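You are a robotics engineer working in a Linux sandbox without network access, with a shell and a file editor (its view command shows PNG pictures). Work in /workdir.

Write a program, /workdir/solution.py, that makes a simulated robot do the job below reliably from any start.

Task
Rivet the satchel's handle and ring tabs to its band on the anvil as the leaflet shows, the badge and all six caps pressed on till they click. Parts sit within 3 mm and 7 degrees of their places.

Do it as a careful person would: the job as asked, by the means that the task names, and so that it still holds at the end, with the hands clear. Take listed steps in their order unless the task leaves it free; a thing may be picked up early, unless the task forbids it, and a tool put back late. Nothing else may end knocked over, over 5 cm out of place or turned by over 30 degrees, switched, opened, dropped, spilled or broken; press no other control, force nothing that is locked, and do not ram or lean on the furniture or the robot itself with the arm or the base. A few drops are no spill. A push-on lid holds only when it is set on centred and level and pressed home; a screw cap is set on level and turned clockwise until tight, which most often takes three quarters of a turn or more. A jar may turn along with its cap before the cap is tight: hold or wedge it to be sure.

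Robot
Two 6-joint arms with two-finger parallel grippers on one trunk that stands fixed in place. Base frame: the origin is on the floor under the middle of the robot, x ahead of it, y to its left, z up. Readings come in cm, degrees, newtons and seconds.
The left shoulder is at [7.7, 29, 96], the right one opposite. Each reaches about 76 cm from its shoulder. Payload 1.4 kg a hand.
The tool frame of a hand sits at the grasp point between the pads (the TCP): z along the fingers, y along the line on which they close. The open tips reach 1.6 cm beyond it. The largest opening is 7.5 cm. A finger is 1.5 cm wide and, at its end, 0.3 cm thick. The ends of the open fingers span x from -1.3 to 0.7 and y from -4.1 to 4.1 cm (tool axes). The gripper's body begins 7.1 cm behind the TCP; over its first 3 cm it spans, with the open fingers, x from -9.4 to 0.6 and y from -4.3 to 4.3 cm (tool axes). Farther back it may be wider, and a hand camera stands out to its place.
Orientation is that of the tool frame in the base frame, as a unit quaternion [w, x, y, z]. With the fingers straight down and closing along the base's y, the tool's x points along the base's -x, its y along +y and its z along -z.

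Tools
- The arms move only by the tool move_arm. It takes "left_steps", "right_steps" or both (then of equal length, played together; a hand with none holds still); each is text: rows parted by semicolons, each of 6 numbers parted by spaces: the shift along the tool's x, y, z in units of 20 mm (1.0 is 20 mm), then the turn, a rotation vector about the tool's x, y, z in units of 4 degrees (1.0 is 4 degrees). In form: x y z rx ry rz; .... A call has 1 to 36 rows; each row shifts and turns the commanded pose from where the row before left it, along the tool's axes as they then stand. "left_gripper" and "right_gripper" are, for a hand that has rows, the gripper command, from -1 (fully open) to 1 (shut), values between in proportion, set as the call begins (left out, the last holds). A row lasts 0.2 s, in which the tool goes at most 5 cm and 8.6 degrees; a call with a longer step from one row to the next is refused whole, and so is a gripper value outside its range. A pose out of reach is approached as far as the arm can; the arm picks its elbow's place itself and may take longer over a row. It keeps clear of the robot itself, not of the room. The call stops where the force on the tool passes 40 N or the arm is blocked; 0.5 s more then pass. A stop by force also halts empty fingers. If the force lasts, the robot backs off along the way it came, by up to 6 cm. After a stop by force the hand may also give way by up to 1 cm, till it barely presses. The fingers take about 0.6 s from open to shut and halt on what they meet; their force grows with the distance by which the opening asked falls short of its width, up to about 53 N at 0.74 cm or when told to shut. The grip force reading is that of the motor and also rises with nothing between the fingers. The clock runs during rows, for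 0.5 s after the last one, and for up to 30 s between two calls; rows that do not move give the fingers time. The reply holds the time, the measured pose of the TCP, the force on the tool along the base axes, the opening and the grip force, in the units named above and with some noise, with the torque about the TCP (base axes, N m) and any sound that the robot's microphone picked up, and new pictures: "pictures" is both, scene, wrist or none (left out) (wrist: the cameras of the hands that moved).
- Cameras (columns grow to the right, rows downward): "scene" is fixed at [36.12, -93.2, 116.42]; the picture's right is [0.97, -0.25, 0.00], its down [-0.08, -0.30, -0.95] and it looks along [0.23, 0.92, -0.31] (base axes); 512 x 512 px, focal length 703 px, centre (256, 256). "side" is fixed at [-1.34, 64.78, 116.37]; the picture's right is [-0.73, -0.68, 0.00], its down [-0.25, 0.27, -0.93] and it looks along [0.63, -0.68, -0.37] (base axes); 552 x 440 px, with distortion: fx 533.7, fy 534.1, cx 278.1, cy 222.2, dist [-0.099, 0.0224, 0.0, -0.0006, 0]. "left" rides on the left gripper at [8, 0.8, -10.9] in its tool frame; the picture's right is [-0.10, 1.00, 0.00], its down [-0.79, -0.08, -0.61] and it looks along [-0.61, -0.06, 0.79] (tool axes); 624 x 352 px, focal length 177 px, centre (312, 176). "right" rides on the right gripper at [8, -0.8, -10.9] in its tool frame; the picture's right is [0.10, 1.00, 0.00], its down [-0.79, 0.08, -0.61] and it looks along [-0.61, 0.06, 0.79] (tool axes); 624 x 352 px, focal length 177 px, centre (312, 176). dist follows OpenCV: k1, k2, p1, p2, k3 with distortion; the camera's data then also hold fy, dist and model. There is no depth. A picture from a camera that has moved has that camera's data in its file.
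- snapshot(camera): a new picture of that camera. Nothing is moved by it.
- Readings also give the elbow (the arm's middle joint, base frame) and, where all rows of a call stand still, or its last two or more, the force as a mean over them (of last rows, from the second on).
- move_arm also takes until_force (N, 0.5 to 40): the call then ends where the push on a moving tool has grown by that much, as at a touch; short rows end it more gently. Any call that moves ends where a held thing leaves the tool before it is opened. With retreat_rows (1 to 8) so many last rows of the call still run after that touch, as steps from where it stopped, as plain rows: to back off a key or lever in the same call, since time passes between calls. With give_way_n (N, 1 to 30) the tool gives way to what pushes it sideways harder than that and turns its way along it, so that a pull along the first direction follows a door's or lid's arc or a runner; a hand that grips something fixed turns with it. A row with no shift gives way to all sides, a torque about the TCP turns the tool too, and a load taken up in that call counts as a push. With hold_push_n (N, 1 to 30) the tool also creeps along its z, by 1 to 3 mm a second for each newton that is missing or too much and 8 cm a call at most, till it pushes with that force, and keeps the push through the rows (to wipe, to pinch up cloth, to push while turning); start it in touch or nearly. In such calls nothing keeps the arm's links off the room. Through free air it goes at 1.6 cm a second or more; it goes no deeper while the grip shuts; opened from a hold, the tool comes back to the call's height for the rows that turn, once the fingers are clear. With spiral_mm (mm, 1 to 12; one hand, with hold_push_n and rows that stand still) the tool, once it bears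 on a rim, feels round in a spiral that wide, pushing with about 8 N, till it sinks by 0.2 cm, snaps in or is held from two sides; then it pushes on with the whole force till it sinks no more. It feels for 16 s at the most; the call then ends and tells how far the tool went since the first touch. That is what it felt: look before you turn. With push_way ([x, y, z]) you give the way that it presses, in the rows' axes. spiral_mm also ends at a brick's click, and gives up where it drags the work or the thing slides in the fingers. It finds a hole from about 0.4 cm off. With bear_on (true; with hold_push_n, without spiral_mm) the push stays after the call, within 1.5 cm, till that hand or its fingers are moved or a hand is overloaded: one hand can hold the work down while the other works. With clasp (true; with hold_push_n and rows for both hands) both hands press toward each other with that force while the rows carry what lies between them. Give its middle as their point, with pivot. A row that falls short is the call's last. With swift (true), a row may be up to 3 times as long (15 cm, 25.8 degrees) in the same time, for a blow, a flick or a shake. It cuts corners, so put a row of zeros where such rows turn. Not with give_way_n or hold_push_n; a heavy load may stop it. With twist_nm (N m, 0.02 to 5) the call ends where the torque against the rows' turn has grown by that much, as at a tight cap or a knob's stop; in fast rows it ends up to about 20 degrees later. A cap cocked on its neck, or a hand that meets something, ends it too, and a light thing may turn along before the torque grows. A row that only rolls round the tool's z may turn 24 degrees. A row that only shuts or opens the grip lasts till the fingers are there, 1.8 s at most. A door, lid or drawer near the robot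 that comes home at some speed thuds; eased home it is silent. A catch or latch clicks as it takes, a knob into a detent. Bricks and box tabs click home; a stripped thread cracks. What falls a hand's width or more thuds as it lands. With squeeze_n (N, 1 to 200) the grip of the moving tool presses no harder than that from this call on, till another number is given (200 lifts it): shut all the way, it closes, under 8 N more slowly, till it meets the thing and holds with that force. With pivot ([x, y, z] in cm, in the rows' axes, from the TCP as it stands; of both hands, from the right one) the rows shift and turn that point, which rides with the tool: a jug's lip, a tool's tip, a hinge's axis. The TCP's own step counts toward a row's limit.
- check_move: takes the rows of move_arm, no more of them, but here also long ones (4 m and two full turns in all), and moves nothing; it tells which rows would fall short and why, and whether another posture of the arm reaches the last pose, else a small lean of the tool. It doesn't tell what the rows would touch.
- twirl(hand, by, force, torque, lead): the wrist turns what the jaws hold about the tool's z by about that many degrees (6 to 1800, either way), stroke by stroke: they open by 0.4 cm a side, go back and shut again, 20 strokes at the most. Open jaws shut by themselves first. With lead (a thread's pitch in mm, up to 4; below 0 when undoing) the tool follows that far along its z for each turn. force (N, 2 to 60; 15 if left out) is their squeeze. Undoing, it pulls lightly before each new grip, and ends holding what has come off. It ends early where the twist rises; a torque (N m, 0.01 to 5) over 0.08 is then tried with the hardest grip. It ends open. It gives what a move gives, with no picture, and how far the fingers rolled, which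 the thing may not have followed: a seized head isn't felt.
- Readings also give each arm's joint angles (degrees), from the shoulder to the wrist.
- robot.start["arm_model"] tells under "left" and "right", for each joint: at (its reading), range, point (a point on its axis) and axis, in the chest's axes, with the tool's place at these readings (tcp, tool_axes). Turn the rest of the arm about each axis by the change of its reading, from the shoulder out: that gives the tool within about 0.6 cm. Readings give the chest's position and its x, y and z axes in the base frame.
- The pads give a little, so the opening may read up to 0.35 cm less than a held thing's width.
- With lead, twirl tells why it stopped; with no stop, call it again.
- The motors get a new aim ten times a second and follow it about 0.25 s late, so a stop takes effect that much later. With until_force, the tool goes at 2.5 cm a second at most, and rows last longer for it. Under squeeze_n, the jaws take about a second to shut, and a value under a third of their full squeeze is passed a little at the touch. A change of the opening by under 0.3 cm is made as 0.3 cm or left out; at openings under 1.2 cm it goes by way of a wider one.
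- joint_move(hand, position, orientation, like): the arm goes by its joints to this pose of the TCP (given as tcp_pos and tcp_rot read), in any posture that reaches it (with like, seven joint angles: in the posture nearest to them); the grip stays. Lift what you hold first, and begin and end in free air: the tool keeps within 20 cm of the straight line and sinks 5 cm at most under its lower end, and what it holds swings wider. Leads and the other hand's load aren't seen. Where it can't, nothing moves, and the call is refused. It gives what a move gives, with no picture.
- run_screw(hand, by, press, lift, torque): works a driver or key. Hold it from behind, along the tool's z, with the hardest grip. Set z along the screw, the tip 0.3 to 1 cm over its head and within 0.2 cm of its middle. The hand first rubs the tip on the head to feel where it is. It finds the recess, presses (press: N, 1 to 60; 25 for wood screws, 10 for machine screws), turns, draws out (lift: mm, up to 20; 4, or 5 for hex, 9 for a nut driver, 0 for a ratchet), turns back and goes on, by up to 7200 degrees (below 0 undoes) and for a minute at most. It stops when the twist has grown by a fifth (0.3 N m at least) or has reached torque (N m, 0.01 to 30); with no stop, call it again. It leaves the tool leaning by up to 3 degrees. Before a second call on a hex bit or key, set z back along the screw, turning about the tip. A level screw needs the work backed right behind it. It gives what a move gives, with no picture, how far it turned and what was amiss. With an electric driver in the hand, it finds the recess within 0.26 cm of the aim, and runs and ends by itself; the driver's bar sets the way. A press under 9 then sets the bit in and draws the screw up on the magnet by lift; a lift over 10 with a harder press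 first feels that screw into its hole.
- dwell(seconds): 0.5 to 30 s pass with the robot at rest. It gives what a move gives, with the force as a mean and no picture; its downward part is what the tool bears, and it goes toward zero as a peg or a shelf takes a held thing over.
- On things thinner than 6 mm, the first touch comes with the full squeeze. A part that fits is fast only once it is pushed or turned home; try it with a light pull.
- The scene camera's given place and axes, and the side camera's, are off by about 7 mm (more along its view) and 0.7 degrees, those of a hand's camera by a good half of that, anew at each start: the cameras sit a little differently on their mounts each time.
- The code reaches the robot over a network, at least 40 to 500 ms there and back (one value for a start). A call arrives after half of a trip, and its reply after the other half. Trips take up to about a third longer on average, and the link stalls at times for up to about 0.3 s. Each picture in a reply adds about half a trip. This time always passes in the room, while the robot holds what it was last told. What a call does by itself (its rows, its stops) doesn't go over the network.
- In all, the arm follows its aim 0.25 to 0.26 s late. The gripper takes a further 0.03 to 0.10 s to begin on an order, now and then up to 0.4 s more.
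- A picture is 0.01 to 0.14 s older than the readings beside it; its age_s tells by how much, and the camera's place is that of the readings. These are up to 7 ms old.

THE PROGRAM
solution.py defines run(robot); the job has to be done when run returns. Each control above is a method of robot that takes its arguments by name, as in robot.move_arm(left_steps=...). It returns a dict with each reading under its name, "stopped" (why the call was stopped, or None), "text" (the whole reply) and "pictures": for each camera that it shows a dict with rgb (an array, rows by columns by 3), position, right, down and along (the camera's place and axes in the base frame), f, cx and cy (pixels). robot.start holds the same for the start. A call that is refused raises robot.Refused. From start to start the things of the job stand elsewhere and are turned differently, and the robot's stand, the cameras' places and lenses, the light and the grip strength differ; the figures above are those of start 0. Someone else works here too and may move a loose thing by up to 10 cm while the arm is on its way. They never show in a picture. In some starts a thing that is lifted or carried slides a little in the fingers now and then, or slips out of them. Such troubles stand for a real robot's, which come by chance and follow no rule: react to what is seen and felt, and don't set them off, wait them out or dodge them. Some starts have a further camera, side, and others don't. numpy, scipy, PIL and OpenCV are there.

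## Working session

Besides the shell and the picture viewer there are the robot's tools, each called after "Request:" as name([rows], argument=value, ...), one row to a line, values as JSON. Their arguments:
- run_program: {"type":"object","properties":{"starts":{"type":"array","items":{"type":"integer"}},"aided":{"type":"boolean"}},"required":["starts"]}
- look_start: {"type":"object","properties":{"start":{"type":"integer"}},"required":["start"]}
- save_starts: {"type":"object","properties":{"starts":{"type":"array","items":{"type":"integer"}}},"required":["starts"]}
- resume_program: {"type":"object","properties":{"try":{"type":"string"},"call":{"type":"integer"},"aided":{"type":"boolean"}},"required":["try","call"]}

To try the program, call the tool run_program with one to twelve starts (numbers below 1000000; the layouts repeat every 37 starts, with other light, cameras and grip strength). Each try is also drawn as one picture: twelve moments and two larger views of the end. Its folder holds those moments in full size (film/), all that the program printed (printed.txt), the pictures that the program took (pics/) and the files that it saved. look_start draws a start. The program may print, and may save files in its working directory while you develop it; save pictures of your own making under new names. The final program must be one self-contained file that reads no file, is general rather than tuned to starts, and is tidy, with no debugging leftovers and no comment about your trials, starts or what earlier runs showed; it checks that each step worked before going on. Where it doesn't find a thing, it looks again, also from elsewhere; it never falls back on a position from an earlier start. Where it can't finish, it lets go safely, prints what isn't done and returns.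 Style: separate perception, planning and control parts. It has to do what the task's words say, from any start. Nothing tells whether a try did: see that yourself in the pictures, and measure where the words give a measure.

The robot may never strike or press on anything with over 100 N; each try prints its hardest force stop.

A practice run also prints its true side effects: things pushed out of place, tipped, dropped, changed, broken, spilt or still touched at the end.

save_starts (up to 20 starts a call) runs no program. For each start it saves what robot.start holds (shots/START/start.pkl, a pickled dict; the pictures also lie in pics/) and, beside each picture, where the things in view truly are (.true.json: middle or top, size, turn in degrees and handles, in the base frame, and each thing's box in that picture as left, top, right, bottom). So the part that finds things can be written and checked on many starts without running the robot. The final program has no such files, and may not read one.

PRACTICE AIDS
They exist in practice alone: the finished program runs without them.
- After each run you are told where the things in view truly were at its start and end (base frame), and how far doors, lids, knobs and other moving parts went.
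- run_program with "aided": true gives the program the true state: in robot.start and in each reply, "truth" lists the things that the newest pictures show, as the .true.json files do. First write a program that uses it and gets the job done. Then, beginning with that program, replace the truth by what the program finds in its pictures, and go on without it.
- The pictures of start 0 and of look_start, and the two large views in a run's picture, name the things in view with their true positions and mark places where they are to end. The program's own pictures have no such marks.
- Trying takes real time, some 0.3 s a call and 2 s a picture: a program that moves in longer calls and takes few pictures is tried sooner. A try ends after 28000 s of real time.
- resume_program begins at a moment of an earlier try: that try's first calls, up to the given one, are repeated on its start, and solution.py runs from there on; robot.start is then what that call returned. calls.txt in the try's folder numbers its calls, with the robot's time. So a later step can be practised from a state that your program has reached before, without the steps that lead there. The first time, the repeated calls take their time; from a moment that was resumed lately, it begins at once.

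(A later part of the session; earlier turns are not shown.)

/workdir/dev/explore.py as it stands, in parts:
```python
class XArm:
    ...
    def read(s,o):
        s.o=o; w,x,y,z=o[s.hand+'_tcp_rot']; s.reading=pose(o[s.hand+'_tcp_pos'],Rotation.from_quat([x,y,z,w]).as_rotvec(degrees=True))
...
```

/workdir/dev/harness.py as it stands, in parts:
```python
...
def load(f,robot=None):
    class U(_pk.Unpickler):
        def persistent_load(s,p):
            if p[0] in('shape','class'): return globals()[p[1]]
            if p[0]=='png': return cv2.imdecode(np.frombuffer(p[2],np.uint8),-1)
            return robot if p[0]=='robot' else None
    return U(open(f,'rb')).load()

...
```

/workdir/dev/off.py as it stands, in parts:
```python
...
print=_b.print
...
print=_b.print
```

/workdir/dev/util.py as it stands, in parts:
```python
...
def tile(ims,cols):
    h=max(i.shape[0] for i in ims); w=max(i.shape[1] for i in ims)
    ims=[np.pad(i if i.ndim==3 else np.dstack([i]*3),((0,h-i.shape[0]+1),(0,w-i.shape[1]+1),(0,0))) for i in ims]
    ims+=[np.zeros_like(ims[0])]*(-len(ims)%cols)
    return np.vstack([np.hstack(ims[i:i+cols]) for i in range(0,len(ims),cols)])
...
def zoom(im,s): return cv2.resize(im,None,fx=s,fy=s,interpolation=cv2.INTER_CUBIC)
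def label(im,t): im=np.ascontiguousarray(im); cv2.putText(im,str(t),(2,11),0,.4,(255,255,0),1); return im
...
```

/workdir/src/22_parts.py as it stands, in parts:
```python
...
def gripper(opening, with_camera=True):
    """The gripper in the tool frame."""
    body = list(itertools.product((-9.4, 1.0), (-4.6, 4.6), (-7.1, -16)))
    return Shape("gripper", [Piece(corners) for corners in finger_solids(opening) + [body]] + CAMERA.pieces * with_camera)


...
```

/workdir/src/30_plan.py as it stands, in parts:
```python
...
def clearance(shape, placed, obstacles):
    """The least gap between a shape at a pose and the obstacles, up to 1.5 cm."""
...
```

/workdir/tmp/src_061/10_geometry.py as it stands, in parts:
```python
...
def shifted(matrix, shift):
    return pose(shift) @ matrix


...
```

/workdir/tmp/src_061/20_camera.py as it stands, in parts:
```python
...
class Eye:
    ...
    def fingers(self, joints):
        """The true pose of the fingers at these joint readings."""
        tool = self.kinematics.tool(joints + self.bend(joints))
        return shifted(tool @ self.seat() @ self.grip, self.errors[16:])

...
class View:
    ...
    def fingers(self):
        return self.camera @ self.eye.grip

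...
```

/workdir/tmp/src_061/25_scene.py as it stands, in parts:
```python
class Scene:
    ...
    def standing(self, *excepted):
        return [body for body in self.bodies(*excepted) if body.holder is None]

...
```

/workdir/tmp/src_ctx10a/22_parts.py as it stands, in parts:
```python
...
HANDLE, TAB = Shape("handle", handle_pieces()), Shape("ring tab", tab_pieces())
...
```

```bash
cd /workdir && awk '/^## 39[89] /,/^## 419 /' runs/062_start227/log.txt | grep -v -e chest -e elbow -e torque -e "mean force" -e "allow a turn" | cut -c1-200 | head -220; cat > tmp/a1.py <<'E'
exec(open('/workdir/dev/off.py').read())
ims=[]
for n in (404,406,408,411,413,416,418,421):
    S=load('/workdir/runs/062_start227/v/%04d.pkl'%n); v=S['v']
    ims.append(label(v.rgb.copy() if hasattr(v,'rgb') else None,str(n)))
cv2.imwrite('tmp/a.png',tile(ims,2)[...,::-1])
E
python3 tmp/a1.py; cat dev/off.py
```

```text
## 398 move_arm {'pictures': 'wrist'} 
time_s: 1323.8
left_tcp_pos: [57.15, 17.86, 79.92]
left_tcp_rot: [0.174, 0.014, 0.985, 0.007]
left_ft_force: [0.2, 0.0, 0.0]
left_grip_width: 0.34
left_grasp_force: 30.1
left_joint angles: [14.0, 57.4, 0.0, 60.6, 42.7, 95.2, 11.6]
right_tcp_pos: [24.47, -42.36, 97.29]
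right_tcp_rot: [0.024, 0.202, 0.979, -0.005]
right_ft_force: [0.7, -0.3, -1.4]
right_grip_width: 5.02
right_grasp_force: 0.0
right_joint angles: [-32.3, -3.9, 0.0, 109.5, 71.6, 89.6, -9.0]
## 399 move_arm {} 
time_s: 1326.3
left_tcp_pos: [57.26, 17.8, 79.94]
left_tcp_rot: [0.173, 0.014, 0.985, 0.007]
left_ft_force: [-1.4, 0.7, -0.3]
left_grip_width: 0.34
left_grasp_force: 30.1
left_joint angles: [14.1, 57.8, 0.0, 59.6, 43.3, 95.2, 11.6]
right_tcp_pos: [24.47, -42.36, 97.29]
right_tcp_rot: [0.024, 0.202, 0.979, -0.005]
right_ft_force: [0.1, 0.7, 0.2]
right_grip_width: 5.02
right_grasp_force: 0.0
right_joint angles: [-32.3, -3.9, 0.0, 109.5, 71.6, 89.6, -9.0]
## 400 move_arm {} 
time_s: 1327.8
left_tcp_pos: [57.23, 17.81, 79.95]
left_tcp_rot: [0.172, 0.014, 0.985, 0.007]
left_ft_force: [-1.2, 0.3, -0.9]
left_grip_width: 0.34
left_grasp_force: 30.7
left_joint angles: [14.1, 57.8, 0.0, 59.6, 43.5, 95.2, 11.6]
right_tcp_pos: [24.47, -42.36, 97.29]
right_tcp_rot: [0.024, 0.202, 0.979, -0.005]
right_ft_force: [0.0, -0.4, 0.2]
right_grip_width: 5.02
right_grasp_force: 0.2
right_joint angles: [-32.3, -3.9, 0.0, 109.5, 71.6, 89.6, -9.0]
## 401 move_arm {'squeeze_n': 200, 'left_gripper': 0.6693333333333333} 
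time_s: 1329.5
left_tcp_pos: [57.23, 17.8, 79.96]
left_tcp_rot: [0.172, 0.014, 0.985, 0.007]
left_ft_force: [-0.4, 0.7, 0.0]
left_grip_width: 1.24
left_grasp_force: 0.1
left_joint angles: [14.1, 57.8, 0.0, 59.6, 43.5, 95.2, 11.6]
right_tcp_pos: [24.47, -42.36, 97.29]
right_tcp_rot: [0.024, 0.202, 0.979, -0.005]
right_ft_force: [0.2, -0.2, 0.0]
right_grip_width: 5.02
right_grasp_force: 0.0
right_joint angles: [-32.3, -3.9, 0.0, 109.5, 71.6, 89.6, -9.0]
## 402 move_arm {} 
time_s: 1332.2
left_tcp_pos: [57.17, 17.85, 82.59]
left_tcp_rot: [0.168, 0.014, 0.986, 0.008]
left_ft_force: [1.9, 0.2, 0.1]
left_grip_width: 1.24
left_grasp_force: 0.0
left_joint angles: [14.0, 56.5, 0.0, 56.1, 48.7, 95.2, 11.6]
right_tcp_pos: [24.47, -42.36, 97.29]
right_tcp_rot: [0.024, 0.202, 0.979, -0.005]
right_ft_force: [-0.4, -0.3, -0.2]
right_grip_width: 5.02
right_grasp_force: 0.1
right_joint angles: [-32.3, -3.9, 0.0, 109.5, 71.6, 89.6, -9.0]
## 403 check_move {} 
every row is in reach
## 404 move_arm {'left_gripper': -0.33333333333333326, 'pictures': 'wrist'} 
time_s: 1336.3
left_tcp_pos: [61.38, 16.04, 81.3]
left_tcp_rot: [0.343, 0.006, 0.939, -0.004]
left_ft_force: [-1.4, 0.9, 0.2]
left_grip_width: 5.03
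left_grasp_force: 0.1
left_joint angles: [16.0, 50.2, 0.0, 77.7, 12.9, 99.6, 11.9]
right_tcp_pos: [24.47, -42.36, 97.29]
right_tcp_rot: [0.024, 0.202, 0.979, -0.005]
right_ft_force: [-0.3, 0.0, 0.0]
right_grip_width: 5.02
right_grasp_force: 0.0
right_joint angles: [-32.3, -3.9, 0.0, 109.5, 71.6, 89.6, -9.0]
## 405 check_move {} 
every row is in reach
## 406 move_arm {'left_gripper': -0.33333333333333326, 'pictures': 'wrist'} 
time_s: 1342.7
left_tcp_pos: [58.56, 12.57, 81.28]
left_tcp_rot: [0.274, 0.573, 0.742, -0.214]
left_ft_force: [-0.2, -0.4, 1.3]
left_grip_width: 5.03
left_grasp_force: 0.1
left_joint angles: [11.3, 59.0, 0.0, 58.4, 42.2, 54.0, -57.4]
right_tcp_pos: [24.47, -42.37, 97.3]
right_tcp_rot: [0.024, 0.202, 0.979, -0.005]
right_ft_force: [-0.5, -0.3, 0.0]
right_grip_width: 5.02
right_grasp_force: 0.0
right_joint angles: [-32.3, -3.9, 0.0, 109.5, 71.6, 89.6, -9.0]
## 407 check_move {} 
every row is in reach
## 408 move_arm {'left_gripper': -0.33333333333333326, 'pictures': 'wrist'} 
time_s: 1350.7
left_tcp_pos: [60.22, 18.62, 81.3]
left_tcp_rot: [0.314, -0.357, 0.87, 0.129]
left_ft_force: [-0.2, 0.0, 0.1]
left_grip_width: 5.03
left_grasp_force: 0.0
left_joint angles: [18.6, 58.9, 0.0, 58.2, 42.3, 124.8, 56.7]
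right_tcp_pos: [24.46, -42.37, 97.29]
right_tcp_rot: [0.024, 0.202, 0.979, -0.005]
right_ft_force: [0.7, -0.2, 0.0]
right_grip_width: 5.02
right_grasp_force: 0.1
right_joint angles: [-32.3, -3.9, 0.0, 109.5, 71.6, 89.6, -9.0]
## 409 move_arm {} 
time_s: 1357.4
left_tcp_pos: [24.52, 42.07, 97.66]
left_tcp_rot: [-0.009, -0.173, 0.985, -0.006]
left_ft_force: [1.3, -0.3, -0.4]
left_grip_width: 5.03
left_grasp_force: 0.1
left_joint angles: [-31.0, -0.6, 0.0, 106.2, 75.6, 89.8, -11.2]
right_tcp_pos: [24.45, -42.36, 97.29]
right_tcp_rot: [0.024, 0.202, 0.979, -0.005]
right_ft_force: [0.3, -0.9, 0.5]
right_grip_width: 5.02
right_grasp_force: 0.0
right_joint angles: [-32.3, -3.9, 0.0, 109.5, 71.6, 89.6, -9.0]
## 410 check_move {} 
every row is in reach
## 411 move_arm {'right_gripper': -0.17333333333333334, 'pictures': 'wrist'} 
time_s: 1365.4
left_tcp_pos: [24.51, 42.06, 97.65]
left_tcp_rot: [-0.009, -0.173, 0.985, -0.006]
left_ft_force: [1.1, 0.2, 0.0]
left_grip_width: 5.03
left_grasp_force: 0.1
left_joint angles: [-31.0, -0.7, 0.0, 106.2, 75.6, 89.8, -11.2]
right_tcp_pos: [61.57, 1.29, 79.92]
right_tcp_rot: [0.361, 0.073, 0.93, 0.013]
right_ft_force: [3.1, 2.9, -0.5]
right_grip_width: 4.42
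right_grasp_force: 0.0
right_joint angles: [33.2, 73.7, 0.0, 35.3, 34.4, 113.0, 34.3]
## 412 move_arm {} 
time_s: 1368.0
left_tcp_pos: [24.51, 42.06, 97.65]
left_tcp_rot: [-0.009, -0.173, 0.985, -0.006]
left_ft_force: [-0.1, 0.8, -0.4]
left_grip_width: 5.03
left_grasp_force: 0.1
left_joint angles: [-31.1, -0.7, 0.0, 106.2, 75.6, 89.8, -11.2]
right_tcp_pos: [61.58, 1.32, 79.1]
right_tcp_rot: [0.36, 0.073, 0.93, 0.011]
right_ft_force: [-0.9, -0.2, -0.7]
right_grip_width: 4.42
right_grasp_force: 0.0
right_joint angles: [33.2, 74.9, 0.0, 34.7, 34.1, 113.2, 34.5]
## 413 move_arm {'pictures': 'wrist'} 
time_s: 1369.7
left_tcp_pos: [24.51, 42.06, 97.65]
left_tcp_rot: [-0.01, -0.173, 0.985, -0.006]
left_ft_force: [-0.4, -0.3, -0.1]
left_grip_width: 5.03
left_grasp_force: 0.1
left_joint angles: [-31.1, -0.7, 0.0, 106.2, 75.6, 89.8, -11.2]
right_tcp_pos: [61.58, 1.33, 78.2]
right_tcp_rot: [0.359, 0.072, 0.93, 0.011]
right_ft_force: [0.9, 1.2, 0.5]
right_grip_width: 4.42
right_grasp_force: 0.1
right_joint angles: [33.3, 75.6, 0.0, 35.2, 32.9, 113.2, 34.5]
## 414 move_arm {} 
time_s: 1372.2
left_tcp_pos: [24.5, 42.06, 97.65]
left_tcp_rot: [-0.01, -0.173, 0.985, -0.006]
left_ft_force: [0.0, 0.4, 0.1]
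left_grip_width: 5.03
left_grasp_force: 0.0
left_joint angles: [-31.1, -0.7, 0.0, 106.3, 75.6, 89.8, -11.2]
right_tcp_pos: [61.63, 1.36, 77.39]
right_tcp_rot: [0.359, 0.075, 0.93, 0.006]
right_ft_force: [-1.2, -0.8, 0.3]
right_grip_width: 4.42
right_grasp_force: 0.0
right_joint angles: [33.4, 77.6, 0.0, 32.8, 33.7, 113.9, 34.8]
## 415 move_arm {} 
time_s: 1373.8
left_tcp_pos: [24.5, 42.06, 97.65]
left_tcp_rot: [-0.01, -0.173, 0.985, -0.006]
left_ft_force: [0.9, 0.1, 0.4]
left_grip_width: 5.03
left_grasp_force: 0.1
left_joint angles: [-31.1, -0.7, 0.0, 106.3, 75.6, 89.8, -11.2]
right_tcp_pos: [61.59, 1.4, 76.86]
right_tcp_rot: [0.359, 0.075, 0.93, 0.005]
right_ft_force: [0.9, -0.7, 0.4]
right_grip_width: 4.42
right_grasp_force: 0.1
right_joint angles: [33.4, 78.2, 0.0, 32.8, 33.3, 113.9, 34.9]
## 416 move_arm {'squeeze_n': 30, 'right_gripper': 1.0, 'pictures': 'wrist'} 
time_s: 1376.9
left_tcp_pos: [24.5, 42.06, 97.65]
left_tcp_rot: [-0.01, -0.173, 0.985, -0.006]
left_ft_force: [0.5, -0.3, 0.3]
left_grip_width: 5.03
left_grasp_force: 0.0
left_joint angles: [-31.1, -0.7, 0.0, 106.3, 75.6, 89.8, -11.2]
right_tcp_pos: [61.94, 1.43, 76.87]
right_tcp_rot: [0.369, 0.077, 0.926, 0.006]
right_ft_force: [1.0, 1.0, -0.5]
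right_grip_width: 2.91
right_grasp_force: 28.3
right_joint angles: [33.5, 77.7, 0.0, 34.6, 30.8, 114.6, 34.7]
## 417 move_arm {} 
time_s: 1380.2
import sys; sys.path.insert(0,'/workdir/dev')
from util import *
for f in sorted(glob.glob('/workdir/src/*.py')): exec(compile(open(f).read(),f,'exec'))
def getviews(run):
    L=loadlog(run); st=L[0][2]; eyes={h:Eye(h,st) for h in('left','right')}
    V=[View(eyes[h],o) for n,k,o in L[1:] for h in o.get('pictures',{}) if h in eyes]
    return L,eyes,V
def truth(k):
    T={}
    for f in glob.glob('/workdir/shots/%d/pics/*.true.json'%(k%37)):
        for t in json.load(open(f))['things']: T[(t['name'],tuple(t['centre']))]=t
    return list(T.values())
def rect(v,T,ea,eb,res,ch=None):
    A,B=np.meshgrid(np.arange(ea[0],ea[1],res)+res/2,np.arange(eb[1],eb[0],-res)-res/2)
    uv=v.project(apply(T,np.dstack([A,B,0*A])))
    return sample(v.raw if ch is None else channel(v.raw/v.white,ch),uv,cv2.INTER_CUBIC),sample(v.clear,uv,cv2.INTER_NEAREST)
S9=[0,1,2,3,4,5,8,14,17,22,28,35]
def draw(v,bodies,s=3,box=None,blockers=(),found=True,reach=2):
    im=zoom(v.raw,s).copy(); U=[]
    for b in bodies:
        for look,P,uv,n in outline_samples(v,b,blockers):
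            U.append(uv)
            for p in uv: cv2.circle(im,tuple(((p+.5)*s-.5).round().astype(int)),0 if s<6 else 1,(255,0,0),-1)
    if box is not None:
        if np.isscalar(box):
            c=np.vstack(U).mean(0) if U else v.project(outer_frame(v,bodies[0])[:3,3]); c=np.clip(c,box,[624-box,352-box]); box=(c[0]-box,c[1]-box,c[0]+box,c[1]+box)
        x0,y0,x1,y1=[int(a)*s for a in box]; im=im[y0:y1,x0:x1]
    return im
def calib(V):
    eyes=list({v.eye:0 for v in V})
    marks,S=calibrate_on_spots(V); A=Body(ANVIL,Plan(V,.25,(22,-36),(72,42)).search(*PATTERNS[ANVIL])[0][1],(1,1,.0,0,0,2))
    for r in (4,3): adjust([trace(v,A,r) for v in V],[A],tolerance=r/2)
    for r in (3,2,1.5,1.5):
        T=[trace(v,A,r,noise=1) for v in V]; adjust(S+T,[A]+marks,V,eyes,tolerance=r/3)
    return A,marks,S,T
def facing(v,o,ext,res,ch=None):
    d=unit(o-v.camera[:3,3]); a=unit(np.cross(d,Z)); b=np.cross(a,d)
    return rect(v,frame(o,a,b,-d),(-ext,ext),(-ext,ext),res,ch)[0]
def nearest(V,p,k):
    return sorted([v for v in V if v.shows(p+np.array([[1,1,0],[-1,-1,0],[1,-1,1],[-1,1,1]])*.7).all()],key=lambda v:-v.scale(p))[:k]
def loadC(k):
    C=pickle.load(open('/workdir/tmp/C.pkl','rb'))[k]; L,eyes,V=getviews('/workdir/runs/010_start%d'%k)
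    for h in eyes: eyes[h].errors=C['errors'][h]; eyes[h].grip=C['grip'][h]
    for v,s in zip(V,C['slack']): v.slack=s; v.update()
    return eyes,V,Body(ANVIL,C['anvil'],(1,1,0,0,0,2))
def tr(k,name): return [t for t in truth(k) if name in t['name']]
def blend(V,F,ea,eb,res,power=6,top=None):
    A,B=np.meshgrid(np.arange(ea[0],ea[1],res)+res/2,np.arange(eb[1],eb[0],-res)-res/2); P=apply(F,np.dstack([A,B,0*A])); tot=wt=0
    for v in V:
        uv=v.project(P); d=v.camera[:3,3]-P; w=sample(cv2.erode(v.clear,np.ones((5,5))),uv,cv2.INTER_NEAREST)*(v.scale(P)/10*np.clip(unit(d)@F[:3,2],0,1))**power*(((P-v.camera[:3,3])@v.camera[:3,2])>2)
        tot=tot+w[...,None]*sample(v.raw,uv,cv2.INTER_CUBIC)/v.white; wt=wt+w
    return tot/np.maximum(wt,1e-12)[...,None]
def ticks(im,ea,eb,res):
    im=np.ascontiguousarray(im)
    for a in range(int(np.ceil(ea[0])),int(ea[1])+1):
        x=int((a-ea[0])/res); cv2.line(im,(x,0),(x,6 if a%5 else 14),(255,255,0))
    for b in range(int(np.ceil(eb[0])),int(eb[1])+1):
        y=int((eb[1]-b)/res); cv2.line(im,(0,y),(6 if b else 14,y),(255,255,0))
    return im
SHAPES={s.name:s for s in (ANVIL,STRIP,BAND,RACK,HANDLE,TAB,BADGE,STAND,POST,CAP,BLOCK)}
def loadB(k):
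    eyes,V,A=loadC(k); C=pickle.load(open('/workdir/tmp/C.pkl','rb'))[k]
    return eyes,V,[Body(SHAPES[n],p,s) for n,p,s in C['bodies']]
def infront(v,b,sc=5): return b.shape.radius>5 or (v.shows(b.place) and v.scale(b.place)>sc and (b.place-v.camera[:3,3])@v.camera[:3,2]>3)
exec(open('/workdir/dev/harness.py').read())
print=_b.print
exec(open('/workdir/dev/dbg.py').read())
print=_b.printTraceback (most recent call last):
  File "/workdir/tmp/a1.py", line 5, in <module>
    ims.append(label(v.rgb.copy() if hasattr(v,'rgb') else None,str(n)))
               ~~~~~^^^^^^^^^^^^^^^^^^^^^^^^^^^^^^^^^^^^^^^^^^^^^^^^^^^
  File "/workdir/dev/util.py", line 16, in label
    def label(im,t): im=np.ascontiguousarray(im); cv2.putText(im,str(t),(2,11),0,.4,(255,255,0),1); return im
                                                  ~~~~~~~~~~~^^^^^^^^^^^^^^^^^^^^^^^^^^^^^^^^^^^^^
cv2.error: OpenCV(4.12.0) :-1: error: (-5:Bad argument) in function 'putText'
> Overload resolution failed:
>  - img data type = object is not supported
>  - Expected Ptr<cv::UMat> for argument 'img'
```

```bash
cd /workdir && cat > tmp/a1.py <<'E'
exec(open('/workdir/dev/off.py').read())
ims=[]
for n in (404,406,408,411,413,416,418,421):
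    S=load('/workdir/runs/062_start227/v/%04d.pkl'%n); v=S['v']
    ims.append(label(zoom(v.raw,1).copy(),str(n)))
cv2.imwrite('tmp/a.png',tile(ims,2)[...,::-1])
E
python3 tmp/a1.py; cat src/40_arm.py; awk '/^## 417 /,/^## 419 /' runs/062_start227/log.txt | grep -v -e chest -e elbow -e torque -e "mean force" -e "allow a turn" | cut -c1-200
```

```text
# =============================================================================================
# Control
# =============================================================================================


class FellShort(Trouble):
    """The robot has not let an arm get to where it was sent."""


class Arm:
    """Moves one arm. Targets are true poses of the fingers; aims are poses as the motors read them."""

    COMPLIANCE = np.array([0.65, 0.65, 0.67, 4.9, 4.7, 4.7])  # degrees per N m
    BACKLASH = np.array([0.11, 0, 0, 0, 0, 0])  # of the joints that no weight holds to one side
    MOST_LAG = 10.8  # an arm whose shoulder trails its aim by much more is stopped as blocked
    PRESSES = (20, 25, 29, 33, 37)  # in N

    def __init__(self, robot, hand):
        self.robot, self.hand = robot, hand
        self.eye = Eye(hand, robot.start)
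        self.kinematics = self.eye.kinematics
        self.drift = np.zeros(6)  # the slack of the joints in the latest picture
        self.joints = self.kinematics.joints(read_tool(robot.start, hand))
        self.snaps = 0
        self.note(robot.start)
        self.aim = self.kinematics.tool(self.joints)
        self.lead = np.eye(4)  # from the aim, as it is counted here, to what the motors are really told

    def note(self, reply):
        self.reply = reply
        motors = self.kinematics.joints(read_tool(reply, self.hand))
        self.eye.lash = np.clip(self.joints - motors, -self.BACKLASH, self.BACKLASH)
        self.joints = motors + self.eye.lash
        self.opening = reply[self.hand + "_grip_width"]
        self.force = np.array(reply.get(self.hand + "_mean force", reply[self.hand + "_ft_force"]))
        self.snaps += any(line.startswith("heard") and ("snap" in line or "click" in line)
                          for line in reply.get("text", "").splitlines())

    @property
    def fingers(self):
        return self.eye.fingers(self.joints + self.drift)

    def command(self, target):
        """The aim at which an arm without friction would have its fingers at the target."""
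        return self.kinematics.tool(self.eye.joints_for(target) - self.drift)

    def row(self, aim):
        """The row that takes the aim there, rounded as the robot rounds it."""
        step = inverse(self.aim) @ aim
        shift, turn = step[:3, 3].round(2), turn_of(step).round(2)
        if max(norm(shift), norm(turn)) < 0.025:
            return "0 0 0 0 0 0"
        self.aim = self.aim @ pose(shift, turn)
        return " ".join("%g" % value for value in np.r_[shift / 2, turn / 4])

    def play(self, aims, rest=2, opening=None, look=False, **options):
        """Plays the aims, one a row, and rests for some rows; tells whether all were played."""
        aims = [*aims, *[aims[-1] if aims else self.aim] * rest]
        if opening is not None:
            options[self.hand + "_gripper"] = float(np.clip(1 - opening / 3.75, -1, 1))
        for first in range(0, len(aims), 36):
            if look and first + 36 >= len(aims):
                options["pictures"] = "wrist"
            start = self.aim
            options[self.hand + "_steps"] = ";".join(self.row(aim) for aim in aims[first:first + 36])
            try:
                self.note(self.robot.move_arm(**options))
            except self.robot.Refused as refusal:
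                self.aim = start
                raise Trouble("a move was refused: %s" % refusal)
            if self.reply["stopped"] or "out of reach" in self.reply["text"]:
                self.aim = self.kinematics.tool(self.joints)
                if self.reply["stopped"]:  # the motors are now told just this pose
                    self.aim = inverse(self.lead) @ self.aim
                return False
        return True

    def recount(self, twist):
        """Counts the aim as lying elsewhere by this twist, so that later moves end less far by it."""
        aim = nudged(self.aim, twist)
        self.lead, self.aim = self.lead @ self.aim @ inverse(aim), aim

    def follow(self, gain):
        """Counts the aim as being nearer to where the arm is, so that later moves make up for its lag."""
        self.recount(gain * twist_between(self.aim, self.kinematics.tool(self.joints)))

    def line(self, start, end, pace=1.0):
        """Aims that lead from start to end in a straight line; pace is in cm a row."""
        twist = twist_between(start, end)
        count = int(max(norm(twist[:3]) / pace, norm(twist[3:]) / 7.5)) + 1
        return [nudged(start, twist * (k + 1) / count) for k in range(count)]

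    def raised(self, aim, floor, corners):
        """The aim lifted until these corners of the tool frame are above the floor, drawn in if
        that is out of reach, and kept off the trunk."""
        lowest = apply(self.eye.fingers(self.kinematics.joints(aim)), corners)[:, 2].min()
        aim = shifted(aim, max(floor - lowest, 0) * Z)
        inward = unit((self.kinematics.base - aim[:3, 3]) * [1, 1, 0])
        for _ in range(40):
            if self.kinematics.joints(aim)[2] < 30:
                aim = shifted(aim, 0.25 * inward)
            elif self.kinematics.trunk_gap(aim) < 2:
                aim = shifted(aim, (0.25, 0, 0.15))
            else:
                break
        return aim

    def route(self, start, end, floor, corners):
        """Aims that lead up, across with all joints turning evenly, and down."""
        twist = twist_between(start, end)
        if norm(twist[:2]) < 1.5 and norm(twist[3:]) < 8:
            return self.line(start, end)
        first, last = self.kinematics.joints(start), self.kinematics.joints(end)
        count = int(max(norm(twist[:3]) / 3, norm(twist[3:]) / 6, abs(last - first).max() / 6)) + 2
        across = [self.raised(self.kinematics.tool(joints), floor, corners) for joints in np.linspace(first, last, count)]
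        aims = self.line(start, across[0], 2.0) + across[:1]
        for aim in across[1:] + across[-1:]:
            aims += self.line(aims[-1], aim, 4.5)
        return aims + self.line(aims[-1], end, 1.5)

    def travel(self, target, floor, corners, **options):
        """Goes to the target by way of the floor; the fingers open or shut only once they are up there."""
        up = self.raised(self.aim, floor, corners)
        if abs(options.get("opening", self.opening) - self.opening) > 0.5 and up[2, 3] > self.aim[2, 3] + 1:
            self.play(self.line(self.aim, up, 2.0), rest=0)
        if not self.play(self.route(self.aim, self.command(target), floor, corners), **options):
            print('TRAVEL', said(self))  #D
            raise (Trouble if self.reply["stopped"] else FellShort)("the %s arm was stopped on its way" % self.hand)

    def can_travel(self, targets, floor, corners):
        """Whether the robot would let the arm travel to these targets, one after the other."""
        start, rows = self.aim, []
        for target in targets:
            aims = self.route(self.aim, self.command(target), floor, corners)
            samples = np.linspace(0, len(aims) - 1, 36 // len(targets)).round().astype(int)
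            rows += [self.row(aims[k]) for k in np.unique(samples)]
        self.aim = start
        text = self.robot.check_move(**{self.hand + "_steps": ";".join(rows)})["text"]
        if "short" in text: print('  refused', self.hand, text[:150])  #D
        return "short" not in text

    def reach(self, target, gain=0.0, pace=0.5, **options):
        """Goes straight to the target, making up for this share of the present lag."""
        self.follow(gain)
        return self.play(self.line(self.aim, self.command(target), pace), **options)

    def settle(self, target, across, height=0.08, tries=8):
        """Shifts about until the fingertips are near their place at the target, or meet something;
        returns how far they are from there."""
        for attempt in range(tries + 1):
            error = apply(self.fingers, FINGER_END * Z) - apply(target, FINGER_END * Z)
            slack = 1 + 0.1 * attempt
            near = norm(error[:2]) < across * slack and abs(error[2]) < height * slack
            if near or attempt == tries or norm(self.force) > 7:
                return norm(error)
            self.reach(target, 0.5)

    def lift(self, height):
        """Goes up, and also forward if the trunk is in the way."""
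        if not self.play(self.line(self.aim, shifted(self.aim, height * Z), 0.5)) and "body" in self.reply["text"]:
            self.play(self.line(self.aim, shifted(self.aim, (5, 0, height)), 0.5))

    def back_off(self):
        """Takes the fingers off what they lean on. The aim goes too high at first, as friction holds them back."""
        up = shifted(self.aim, 4 * Z)
        self.play([*self.line(self.aim, up, 0.8), *self.line(up, shifted(up, -1.5 * Z), 0.5)])

    def grip(self, opening, squeeze=200, **options):
        """Shuts or opens the fingers and gives them time."""
        self.play([], rest=8 if opening == 0 else 4, opening=opening, squeeze_n=squeeze, **options)

    def pushing(self, target, point, force):
        """The aim at which the fingers stay at the target while they push down on a point."""
        joints = self.eye.joints_for(target) - self.drift
        _, axes, pivots = self.kinematics.chain(joints)
        torques = np.cross(axes, point - self.eye.errors[16:] - pivots) @ (-0.01 * force * Z)
        return self.kinematics.tool(joints + self.COMPLIANCE * torques)

    def touch(self, target, point, force, clear=0.3, **options):
        """Hops onto the target and leans lightly on a point there. The aim hops much higher than
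        the fingers do, as friction holds them back both ways. Tells whether that went smoothly."""
        top, above, down = (self.command(shifted(target, height * Z)) for height in (clear + 1.1, clear, 0))
        rise = shifted(self.aim, max(top[2, 3] - self.aim[2, 3], 0) * Z)
        return self.play([*self.line(self.aim, rise, 0.8), *self.line(rise, top, 0.5), *self.line(top, above, 0.6),
                          *self.line(above, down, 0.2), *self.line(down, self.pushing(target, point, force), 0.3)],
                         **options)

    def strength(self, target, point):
        """The hardest push on a point that keeps the shoulder's lag within its limit."""
        idle, loaded = (self.kinematics.joints(self.lead @ self.pushing(target, point, force))[1] for force in (0, 20))
        return 20 * (self.joints[1] + self.MOST_LAG - idle) / (loaded - idle)

    def press(self, target, point, leeway):
        """Presses on a point, harder each time and at last for longer, until something snaps or the
        fingers have moved by the leeway; tells whether it has snapped."""
        snaps, most = self.snaps, min(self.strength(target, point), self.PRESSES[-1])
        for force in (*(each for each in self.PRESSES if each < most), most):
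            aims, held = [self.aim], (force - 2, force) * 3 * int(force == most)
            for each in (*np.arange(3, min(force, 20), 3), force, force, *held, force / 2, force / 4, 2):
                aims += self.line(aims[-1], self.pushing(target, point, each), 3.5)
            self.play(aims[1:], squeeze_n=200)
            print('   press %d' % force, self.fingers[:3, 3] - target[:3, 3], self.force, 'most %.1f' % most, len(aims), said(self))  #D
            if self.snaps > snaps or self.reply["stopped"] or norm((self.fingers - target)[:3, 3]) > leeway:
                break
        self.last_force = force  #D
        return self.snaps > snaps

    def allow_for(self, error):
        """Makes later moves end less far by this twist, as far as it is level and small."""
        limits = np.array([0.2, 0.2, 0, 0, 0, 0.6])
        self.recount(np.clip(error, -limits, limits))

    def view(self):
        if self.hand not in self.reply["pictures"]:
            self.play([], rest=1, look=True)
        return View(self.eye, self.reply)
## 417 move_arm {} 
time_s: 1380.2
left_tcp_pos: [24.5, 42.06, 97.65]
left_tcp_rot: [-0.01, -0.173, 0.985, -0.006]
left_ft_force: [-0.1, 0.3, 0.7]
left_grip_width: 5.03
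left_grasp_force: 0.0
left_joint angles: [-31.1, -0.7, 0.0, 106.3, 75.6, 89.8, -11.2]
right_tcp_pos: [61.45, 1.19, 78.68]
right_tcp_rot: [0.36, 0.075, 0.93, 0.0]
right_ft_force: [-1.5, -1.1, -1.6]
right_grip_width: 2.91
right_grasp_force: 28.6
right_joint angles: [33.5, 75.8, 0.0, 33.6, 35.1, 114.5, 34.8]
heard: thud, thud
## 418 move_arm {'pictures': 'wrist'} 
time_s: 1386.6
left_tcp_pos: [24.49, 42.06, 97.65]
left_tcp_rot: [-0.01, -0.173, 0.985, -0.006]
left_ft_force: [1.6, -0.1, 0.3]
left_grip_width: 5.03
left_grasp_force: 0.0
left_joint angles: [-31.1, -0.7, 0.0, 106.3, 75.6, 89.8, -11.2]
right_tcp_pos: [57.05, -9.52, 82.34]
right_tcp_rot: [0.256, -0.645, 0.677, 0.245]
right_ft_force: [0.9, 0.7, 0.5]
right_grip_width: 2.91
right_grasp_force: 28.8
right_joint angles: [14.1, 62.5, 0.0, 48.9, 54.2, 50.7, -68.0]
## 419 move_arm {} 
```

View /workdir/tmp/a.png

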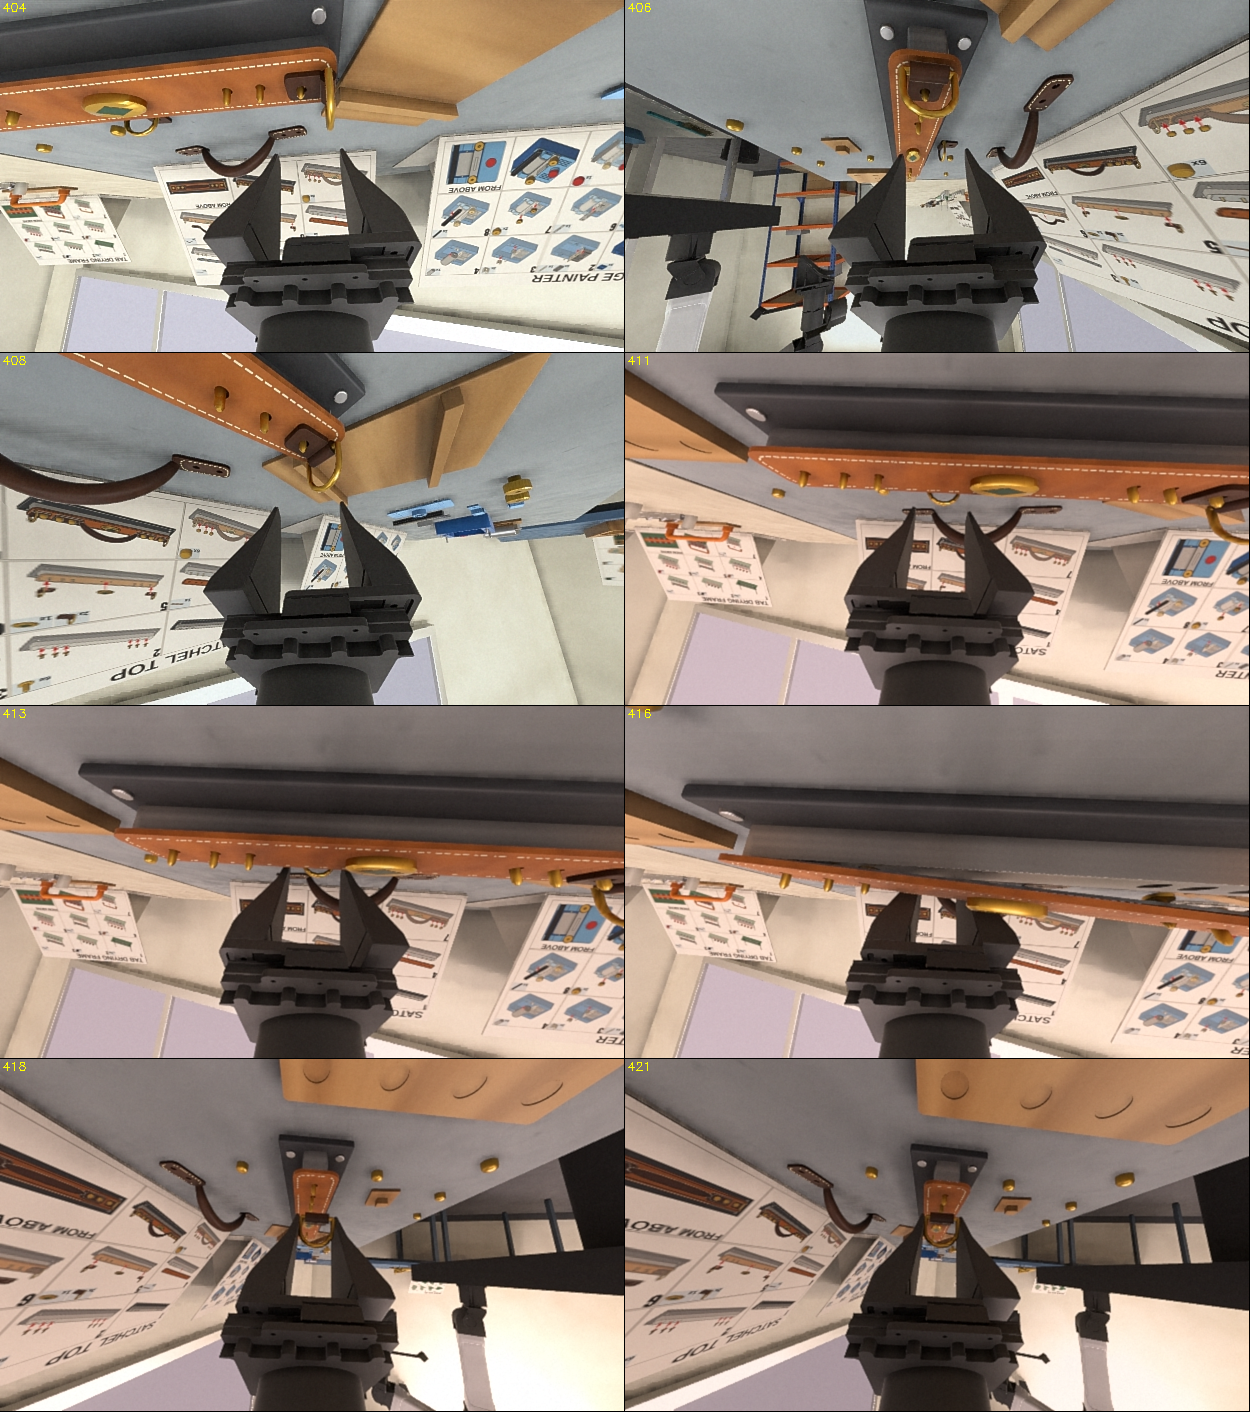

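```bash
cd /workdir && cat > tmp/a2.py <<'E'
exec(open('/workdir/dev/off.py').read())
for n in (411,413,416):
    S=load('/workdir/runs/062_start227/v/%04d.pkl'%n); v=S['v']; sc=S['sc']
    tab=[b for b in sc.loose if b.shape is TAB][0]
    print(n, v.fingers[:3,3], tab.place)
    for op in (4.4,3.6,2.9):
        print(op,[(b.shape.name,round(clearance(gripper(op),shifted(v.fingers,(0 if n==416 else -(v.fingers[2,3]-load('/workdir/runs/062_start227/v/0416.pkl')['v'].fingers[2,3]))*Z),[b]),2)) for b in sc.standing(tab) if clearance(gripper(op),shifted(v.fingers,-3*Z),[b])<1.4])
E
python3 tmp/a2.py; grep -n "def gripper" -A42 src/21_shapes.py; grep -v -e "^  cand" -e "^   dab" -e "^    ends" -e "^    tried" -e "  in hand" runs/062_start250/dev.txt | cut -c1-250 | sed -n '/STEP DONE the band/,$p' | head -60
```

```text
411 [61.21  0.35 79.08] [63.25  0.24 74.  ]
4.4 [('anvil', np.float64(0.56)), ('post', np.float64(0.76)), ('strip', np.float64(0.48)), ('band', np.float64(0.04)), ('badge', np.float64(1.22))]
3.6 [('anvil', np.float64(0.59)), ('post', np.float64(0.86)), ('strip', np.float64(0.51)), ('band', np.float64(0.06)), ('badge', np.float64(1.24))]
2.9 [('anvil', np.float64(0.62)), ('post', np.float64(0.86)), ('strip', np.float64(0.54)), ('band', np.float64(0.08)), ('badge', np.float64(1.23))]
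413 [61.25  0.33 77.4 ] [63.45  0.23 74.01]
4.4 [('anvil', np.float64(0.58)), ('badge stand', 1.5), ('post', np.float64(0.8)), ('strip', np.float64(0.51)), ('band', np.float64(0.07)), ('badge', np.float64(1.24))]
3.6 [('anvil', np.float64(0.62)), ('badge stand', 1.5), ('post', np.float64(0.9)), ('strip', np.float64(0.55)), ('band', np.float64(0.11)), ('badge', np.float64(1.25))]
2.9 [('anvil', np.float64(0.65)), ('badge stand', 1.5), ('post', np.float64(0.9)), ('strip', np.float64(0.58)), ('band', np.float64(0.13)), ('badge', np.float64(1.23))]
416 [61.6   0.44 76.09] [63.44  0.24 74.01]
4.4 [('anvil', np.float64(0.73)), ('badge stand', 1.5), ('post', np.float64(0.93)), ('strip', np.float64(0.65)), ('band', np.float64(0.23)), ('badge', np.float64(1.42))]
3.6 [('anvil', np.float64(0.77)), ('badge stand', 1.5), ('post', np.float64(1.04)), ('strip', np.float64(0.66)), ('band', np.float64(0.27)), ('badge', np.float64(1.42))]
2.9 [('anvil', np.float64(0.81)), ('badge stand', 1.5), ('post', np.float64(1.04)), ('strip', np.float64(0.7)), ('band', np.float64(0.3)), ('badge', np.float64(1.41))]
STEP DONE the band at 0.0 cm from the anvil's middle call 379 real 1424
PLAN badge at 0.0 cm from  badge [ 43.4 -10.7  75.4]->[52.2 -1.4 77.2] right cost 1.3 tilt 35->35 az 91->90 at [0.5 0.  0.7]
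 seen [-0.03 -0.01 -0.   -0.   -0.   -0.06] [1.0] None
  belies 21 1.00
 at grasp err [-0.07  0.02 -0.   -0.09  0.06  0.29] [-0.3  -0.25  0.49]
 shut w 1.68 of 1.76 []
  belies 17 1.00
   levelled [ 0.   -0.08  0.04] None
  DABS badge right [-0.06  0.02 -0.14] 3
 RESULT badge at 0.0 cm from  q 1.00 [ 0.05 -0.    0.01  0.19 -0.08 -0.42] None call 406
PUSH badge [52.1 -1.5 77.2]->[52.1 -1.5 77.2] right cost 4.7 tilt 21->21 az 29->29 at [ 0.3 -0.5  0.8] r 54
   on top [-0.06  0.08  0.08] [0.71 0.32 4.78] 0.43
    HEARD heard: snap call 414
   press 20 [-0.06 -0.   -0.09] [ 0.3  -0.29  3.92] most 30.1 13 ['heard: snap']
  SNAP badge True 20
  belies 427 0.93
STEP DONE the badge at 0.0 cm from the anvil's middle call 416 real 1607
PLAN ring tab at 12.1 cm f ring tab [44.5  5.3 74. ]->[52.3 10.7 77.1] left cost 6.3 tilt 5->5 az -78->90 at [1.9 0.  0.5]
 seen [ 0.02  0.01 -0.01 -0.   -0.   -0.19] [0.97] None
  belies 91 0.97
 at grasp err [ 0.01  0.02 -0.05  0.12  0.37  0.15] [-1.45  1.22  0.4 ]
 shut w 2.93 of 3.00 []
  belies 93 0.91
  DABS ring tab left [-0.11  0.05 -0.9 ] 1
    HEARD heard: pop call 438
 RESULT ring tab at 12.1 cm f q 0.13 [ 0.2  -0.22  0.82 -1.48  0.24  3.34] None call 448
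TROUBLE a ring tab is not where it should be call 448
ANVIL [52.25 -1.37 74.  ] 89.9 call 483 cpu 175 mem ['191576', '164292']
STOCK handle(66.6,-2.1,74.0) ring tab(59.9,6.7,74.0) cap(36.5,-10.3,74.0) cap(59.4,-15.3,74.0) cap(46.6,-17.5,74.0) cap(34.5,-17.4,74.0) cap(59.9,-6.5,74.0) cap(33.1,-8.6,74.0) ring tab(54.4,-11.7,74.0)
RELAY ring tab [59.9  6.7 74. ]->[42.2 -1.4 74. ] left cost 1.4 tilt 35->35 az -19->-45 at [1.6 0.1 1.8] tilt 0 -> 0
 seen [-0.2  -0.24 -0.    0.    0.   -4.17] [0.09, 0.1, 0.07, 0.09] None
  belies 73 0.10
TROUBLE a ring tab is not where it should be call 486
ANVIL [52.25 -1.37 74.  ] 89.9 call 508 cpu 192 mem ['191576', '164356']
STOCK handle(66.6,-2.1,74.0) cap(36.5,-10.3,74.0) cap(59.4,-15.3,74.0) cap(46.6,-17.5,74.0) cap(34.5,-17.4,74.0) cap(59.9,-6.5,74.0) cap(33.1,-8.6,74.0) ring tab(54.4,-11.7,74.0) ring tab(23.7,-0.2,74.0)
RELAY ring tab [23.7 -0.2 74. ]->[36.2  0.7 74. ] left cost 0.4 tilt 10->10 az -24->45 at [1.6 0.1 1.7] tilt 0 -> 0
 seen [0. 0. 0. 0. 0. 0.] [0.0, 0.0, 0.0, 0.0] None
  belies 70 0.00
TROUBLE a ring tab is not where it should be call 512
ANVIL [52.25 -1.37 74.  ] 89.9 call 527 cpu 204 mem ['191576', '164696']
STOCK handle(66.6,-2.1,74.0) cap(36.5,-10.3,74.0) cap(59.4,-15.3,74.0) cap(46.6,-17.5,74.0) cap(34.5,-17.4,74.0) cap(59.9,-6.5,74.0) cap(33.1,-8.6,74.0) ring tab(54.4,-11.7,74.0) ring tab(44.4,42.4,74.0)
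PLAN ring tab at 12.1 cm f ring tab [44.4 42.4 74. ]->[52.3 10.7 77.1] left cost 1.9 tilt 20->20 az 113->-0 at [ 1.6 -0.1  1.7]
 seen [-0.78 -0.86 -0.   -0.   -0.   -1.82] [0.15, 0.32, 0.3, 0.3] None
  belies 72 0.29
TROUBLE a ring tab is not where it should be call 530
ANVIL [52.25 -1.37 74.  ] 89.9 call 618 cpu 298 mem ['210068', '181080']
STOCK handle(66.6,-2.1,74.0) cap(36.5,-10.3,74.0) cap(59.4,-15.3,74.0) cap(46.6,-17.5,74.0) cap(34.5,-17.4,74.0) cap(59.9,-6.5,74.0) cap(33.1,-8.6,74.0) ring tab(54.4,-11.7,74.0)
RELAY cap [ 59.4 -15.3  74. ]->[42.2 -1.4 74. ] right cost 0.3 tilt 25->25 az 15->15 at [0.3 0.1 0.4] tilt 0 -> 0
 seen [ 0.01 -0.05 -0.03  0.    0.   -0.  ] [1.0] None
  belies 22 1.00
 at grasp err [ 0.04 -0.08  0.07  0.13  0.1   0.1 ] [-2.02 -0.44  0.27]
 shut w 1.10 of 1.14 []
  belies 13 1.00
EXAMINED cap [42.2 -1.3 74. ] t0 9.00 -> cap [42.3 -1.3 73.9] t0 0.99 3 None call 642
TROUBLE no hand gets at a ring tab call 642
TROUBLE no hand gets at a ring tab call 643
TROUBLE no hand gets at a ring tab call 644
Stopped: no hand gets at a ring tab.
Not done: the ring tab at 12.1 cm from the anvil's middle.
Not done: the ring tab at -12.1 cm from the anvil's middle.
```

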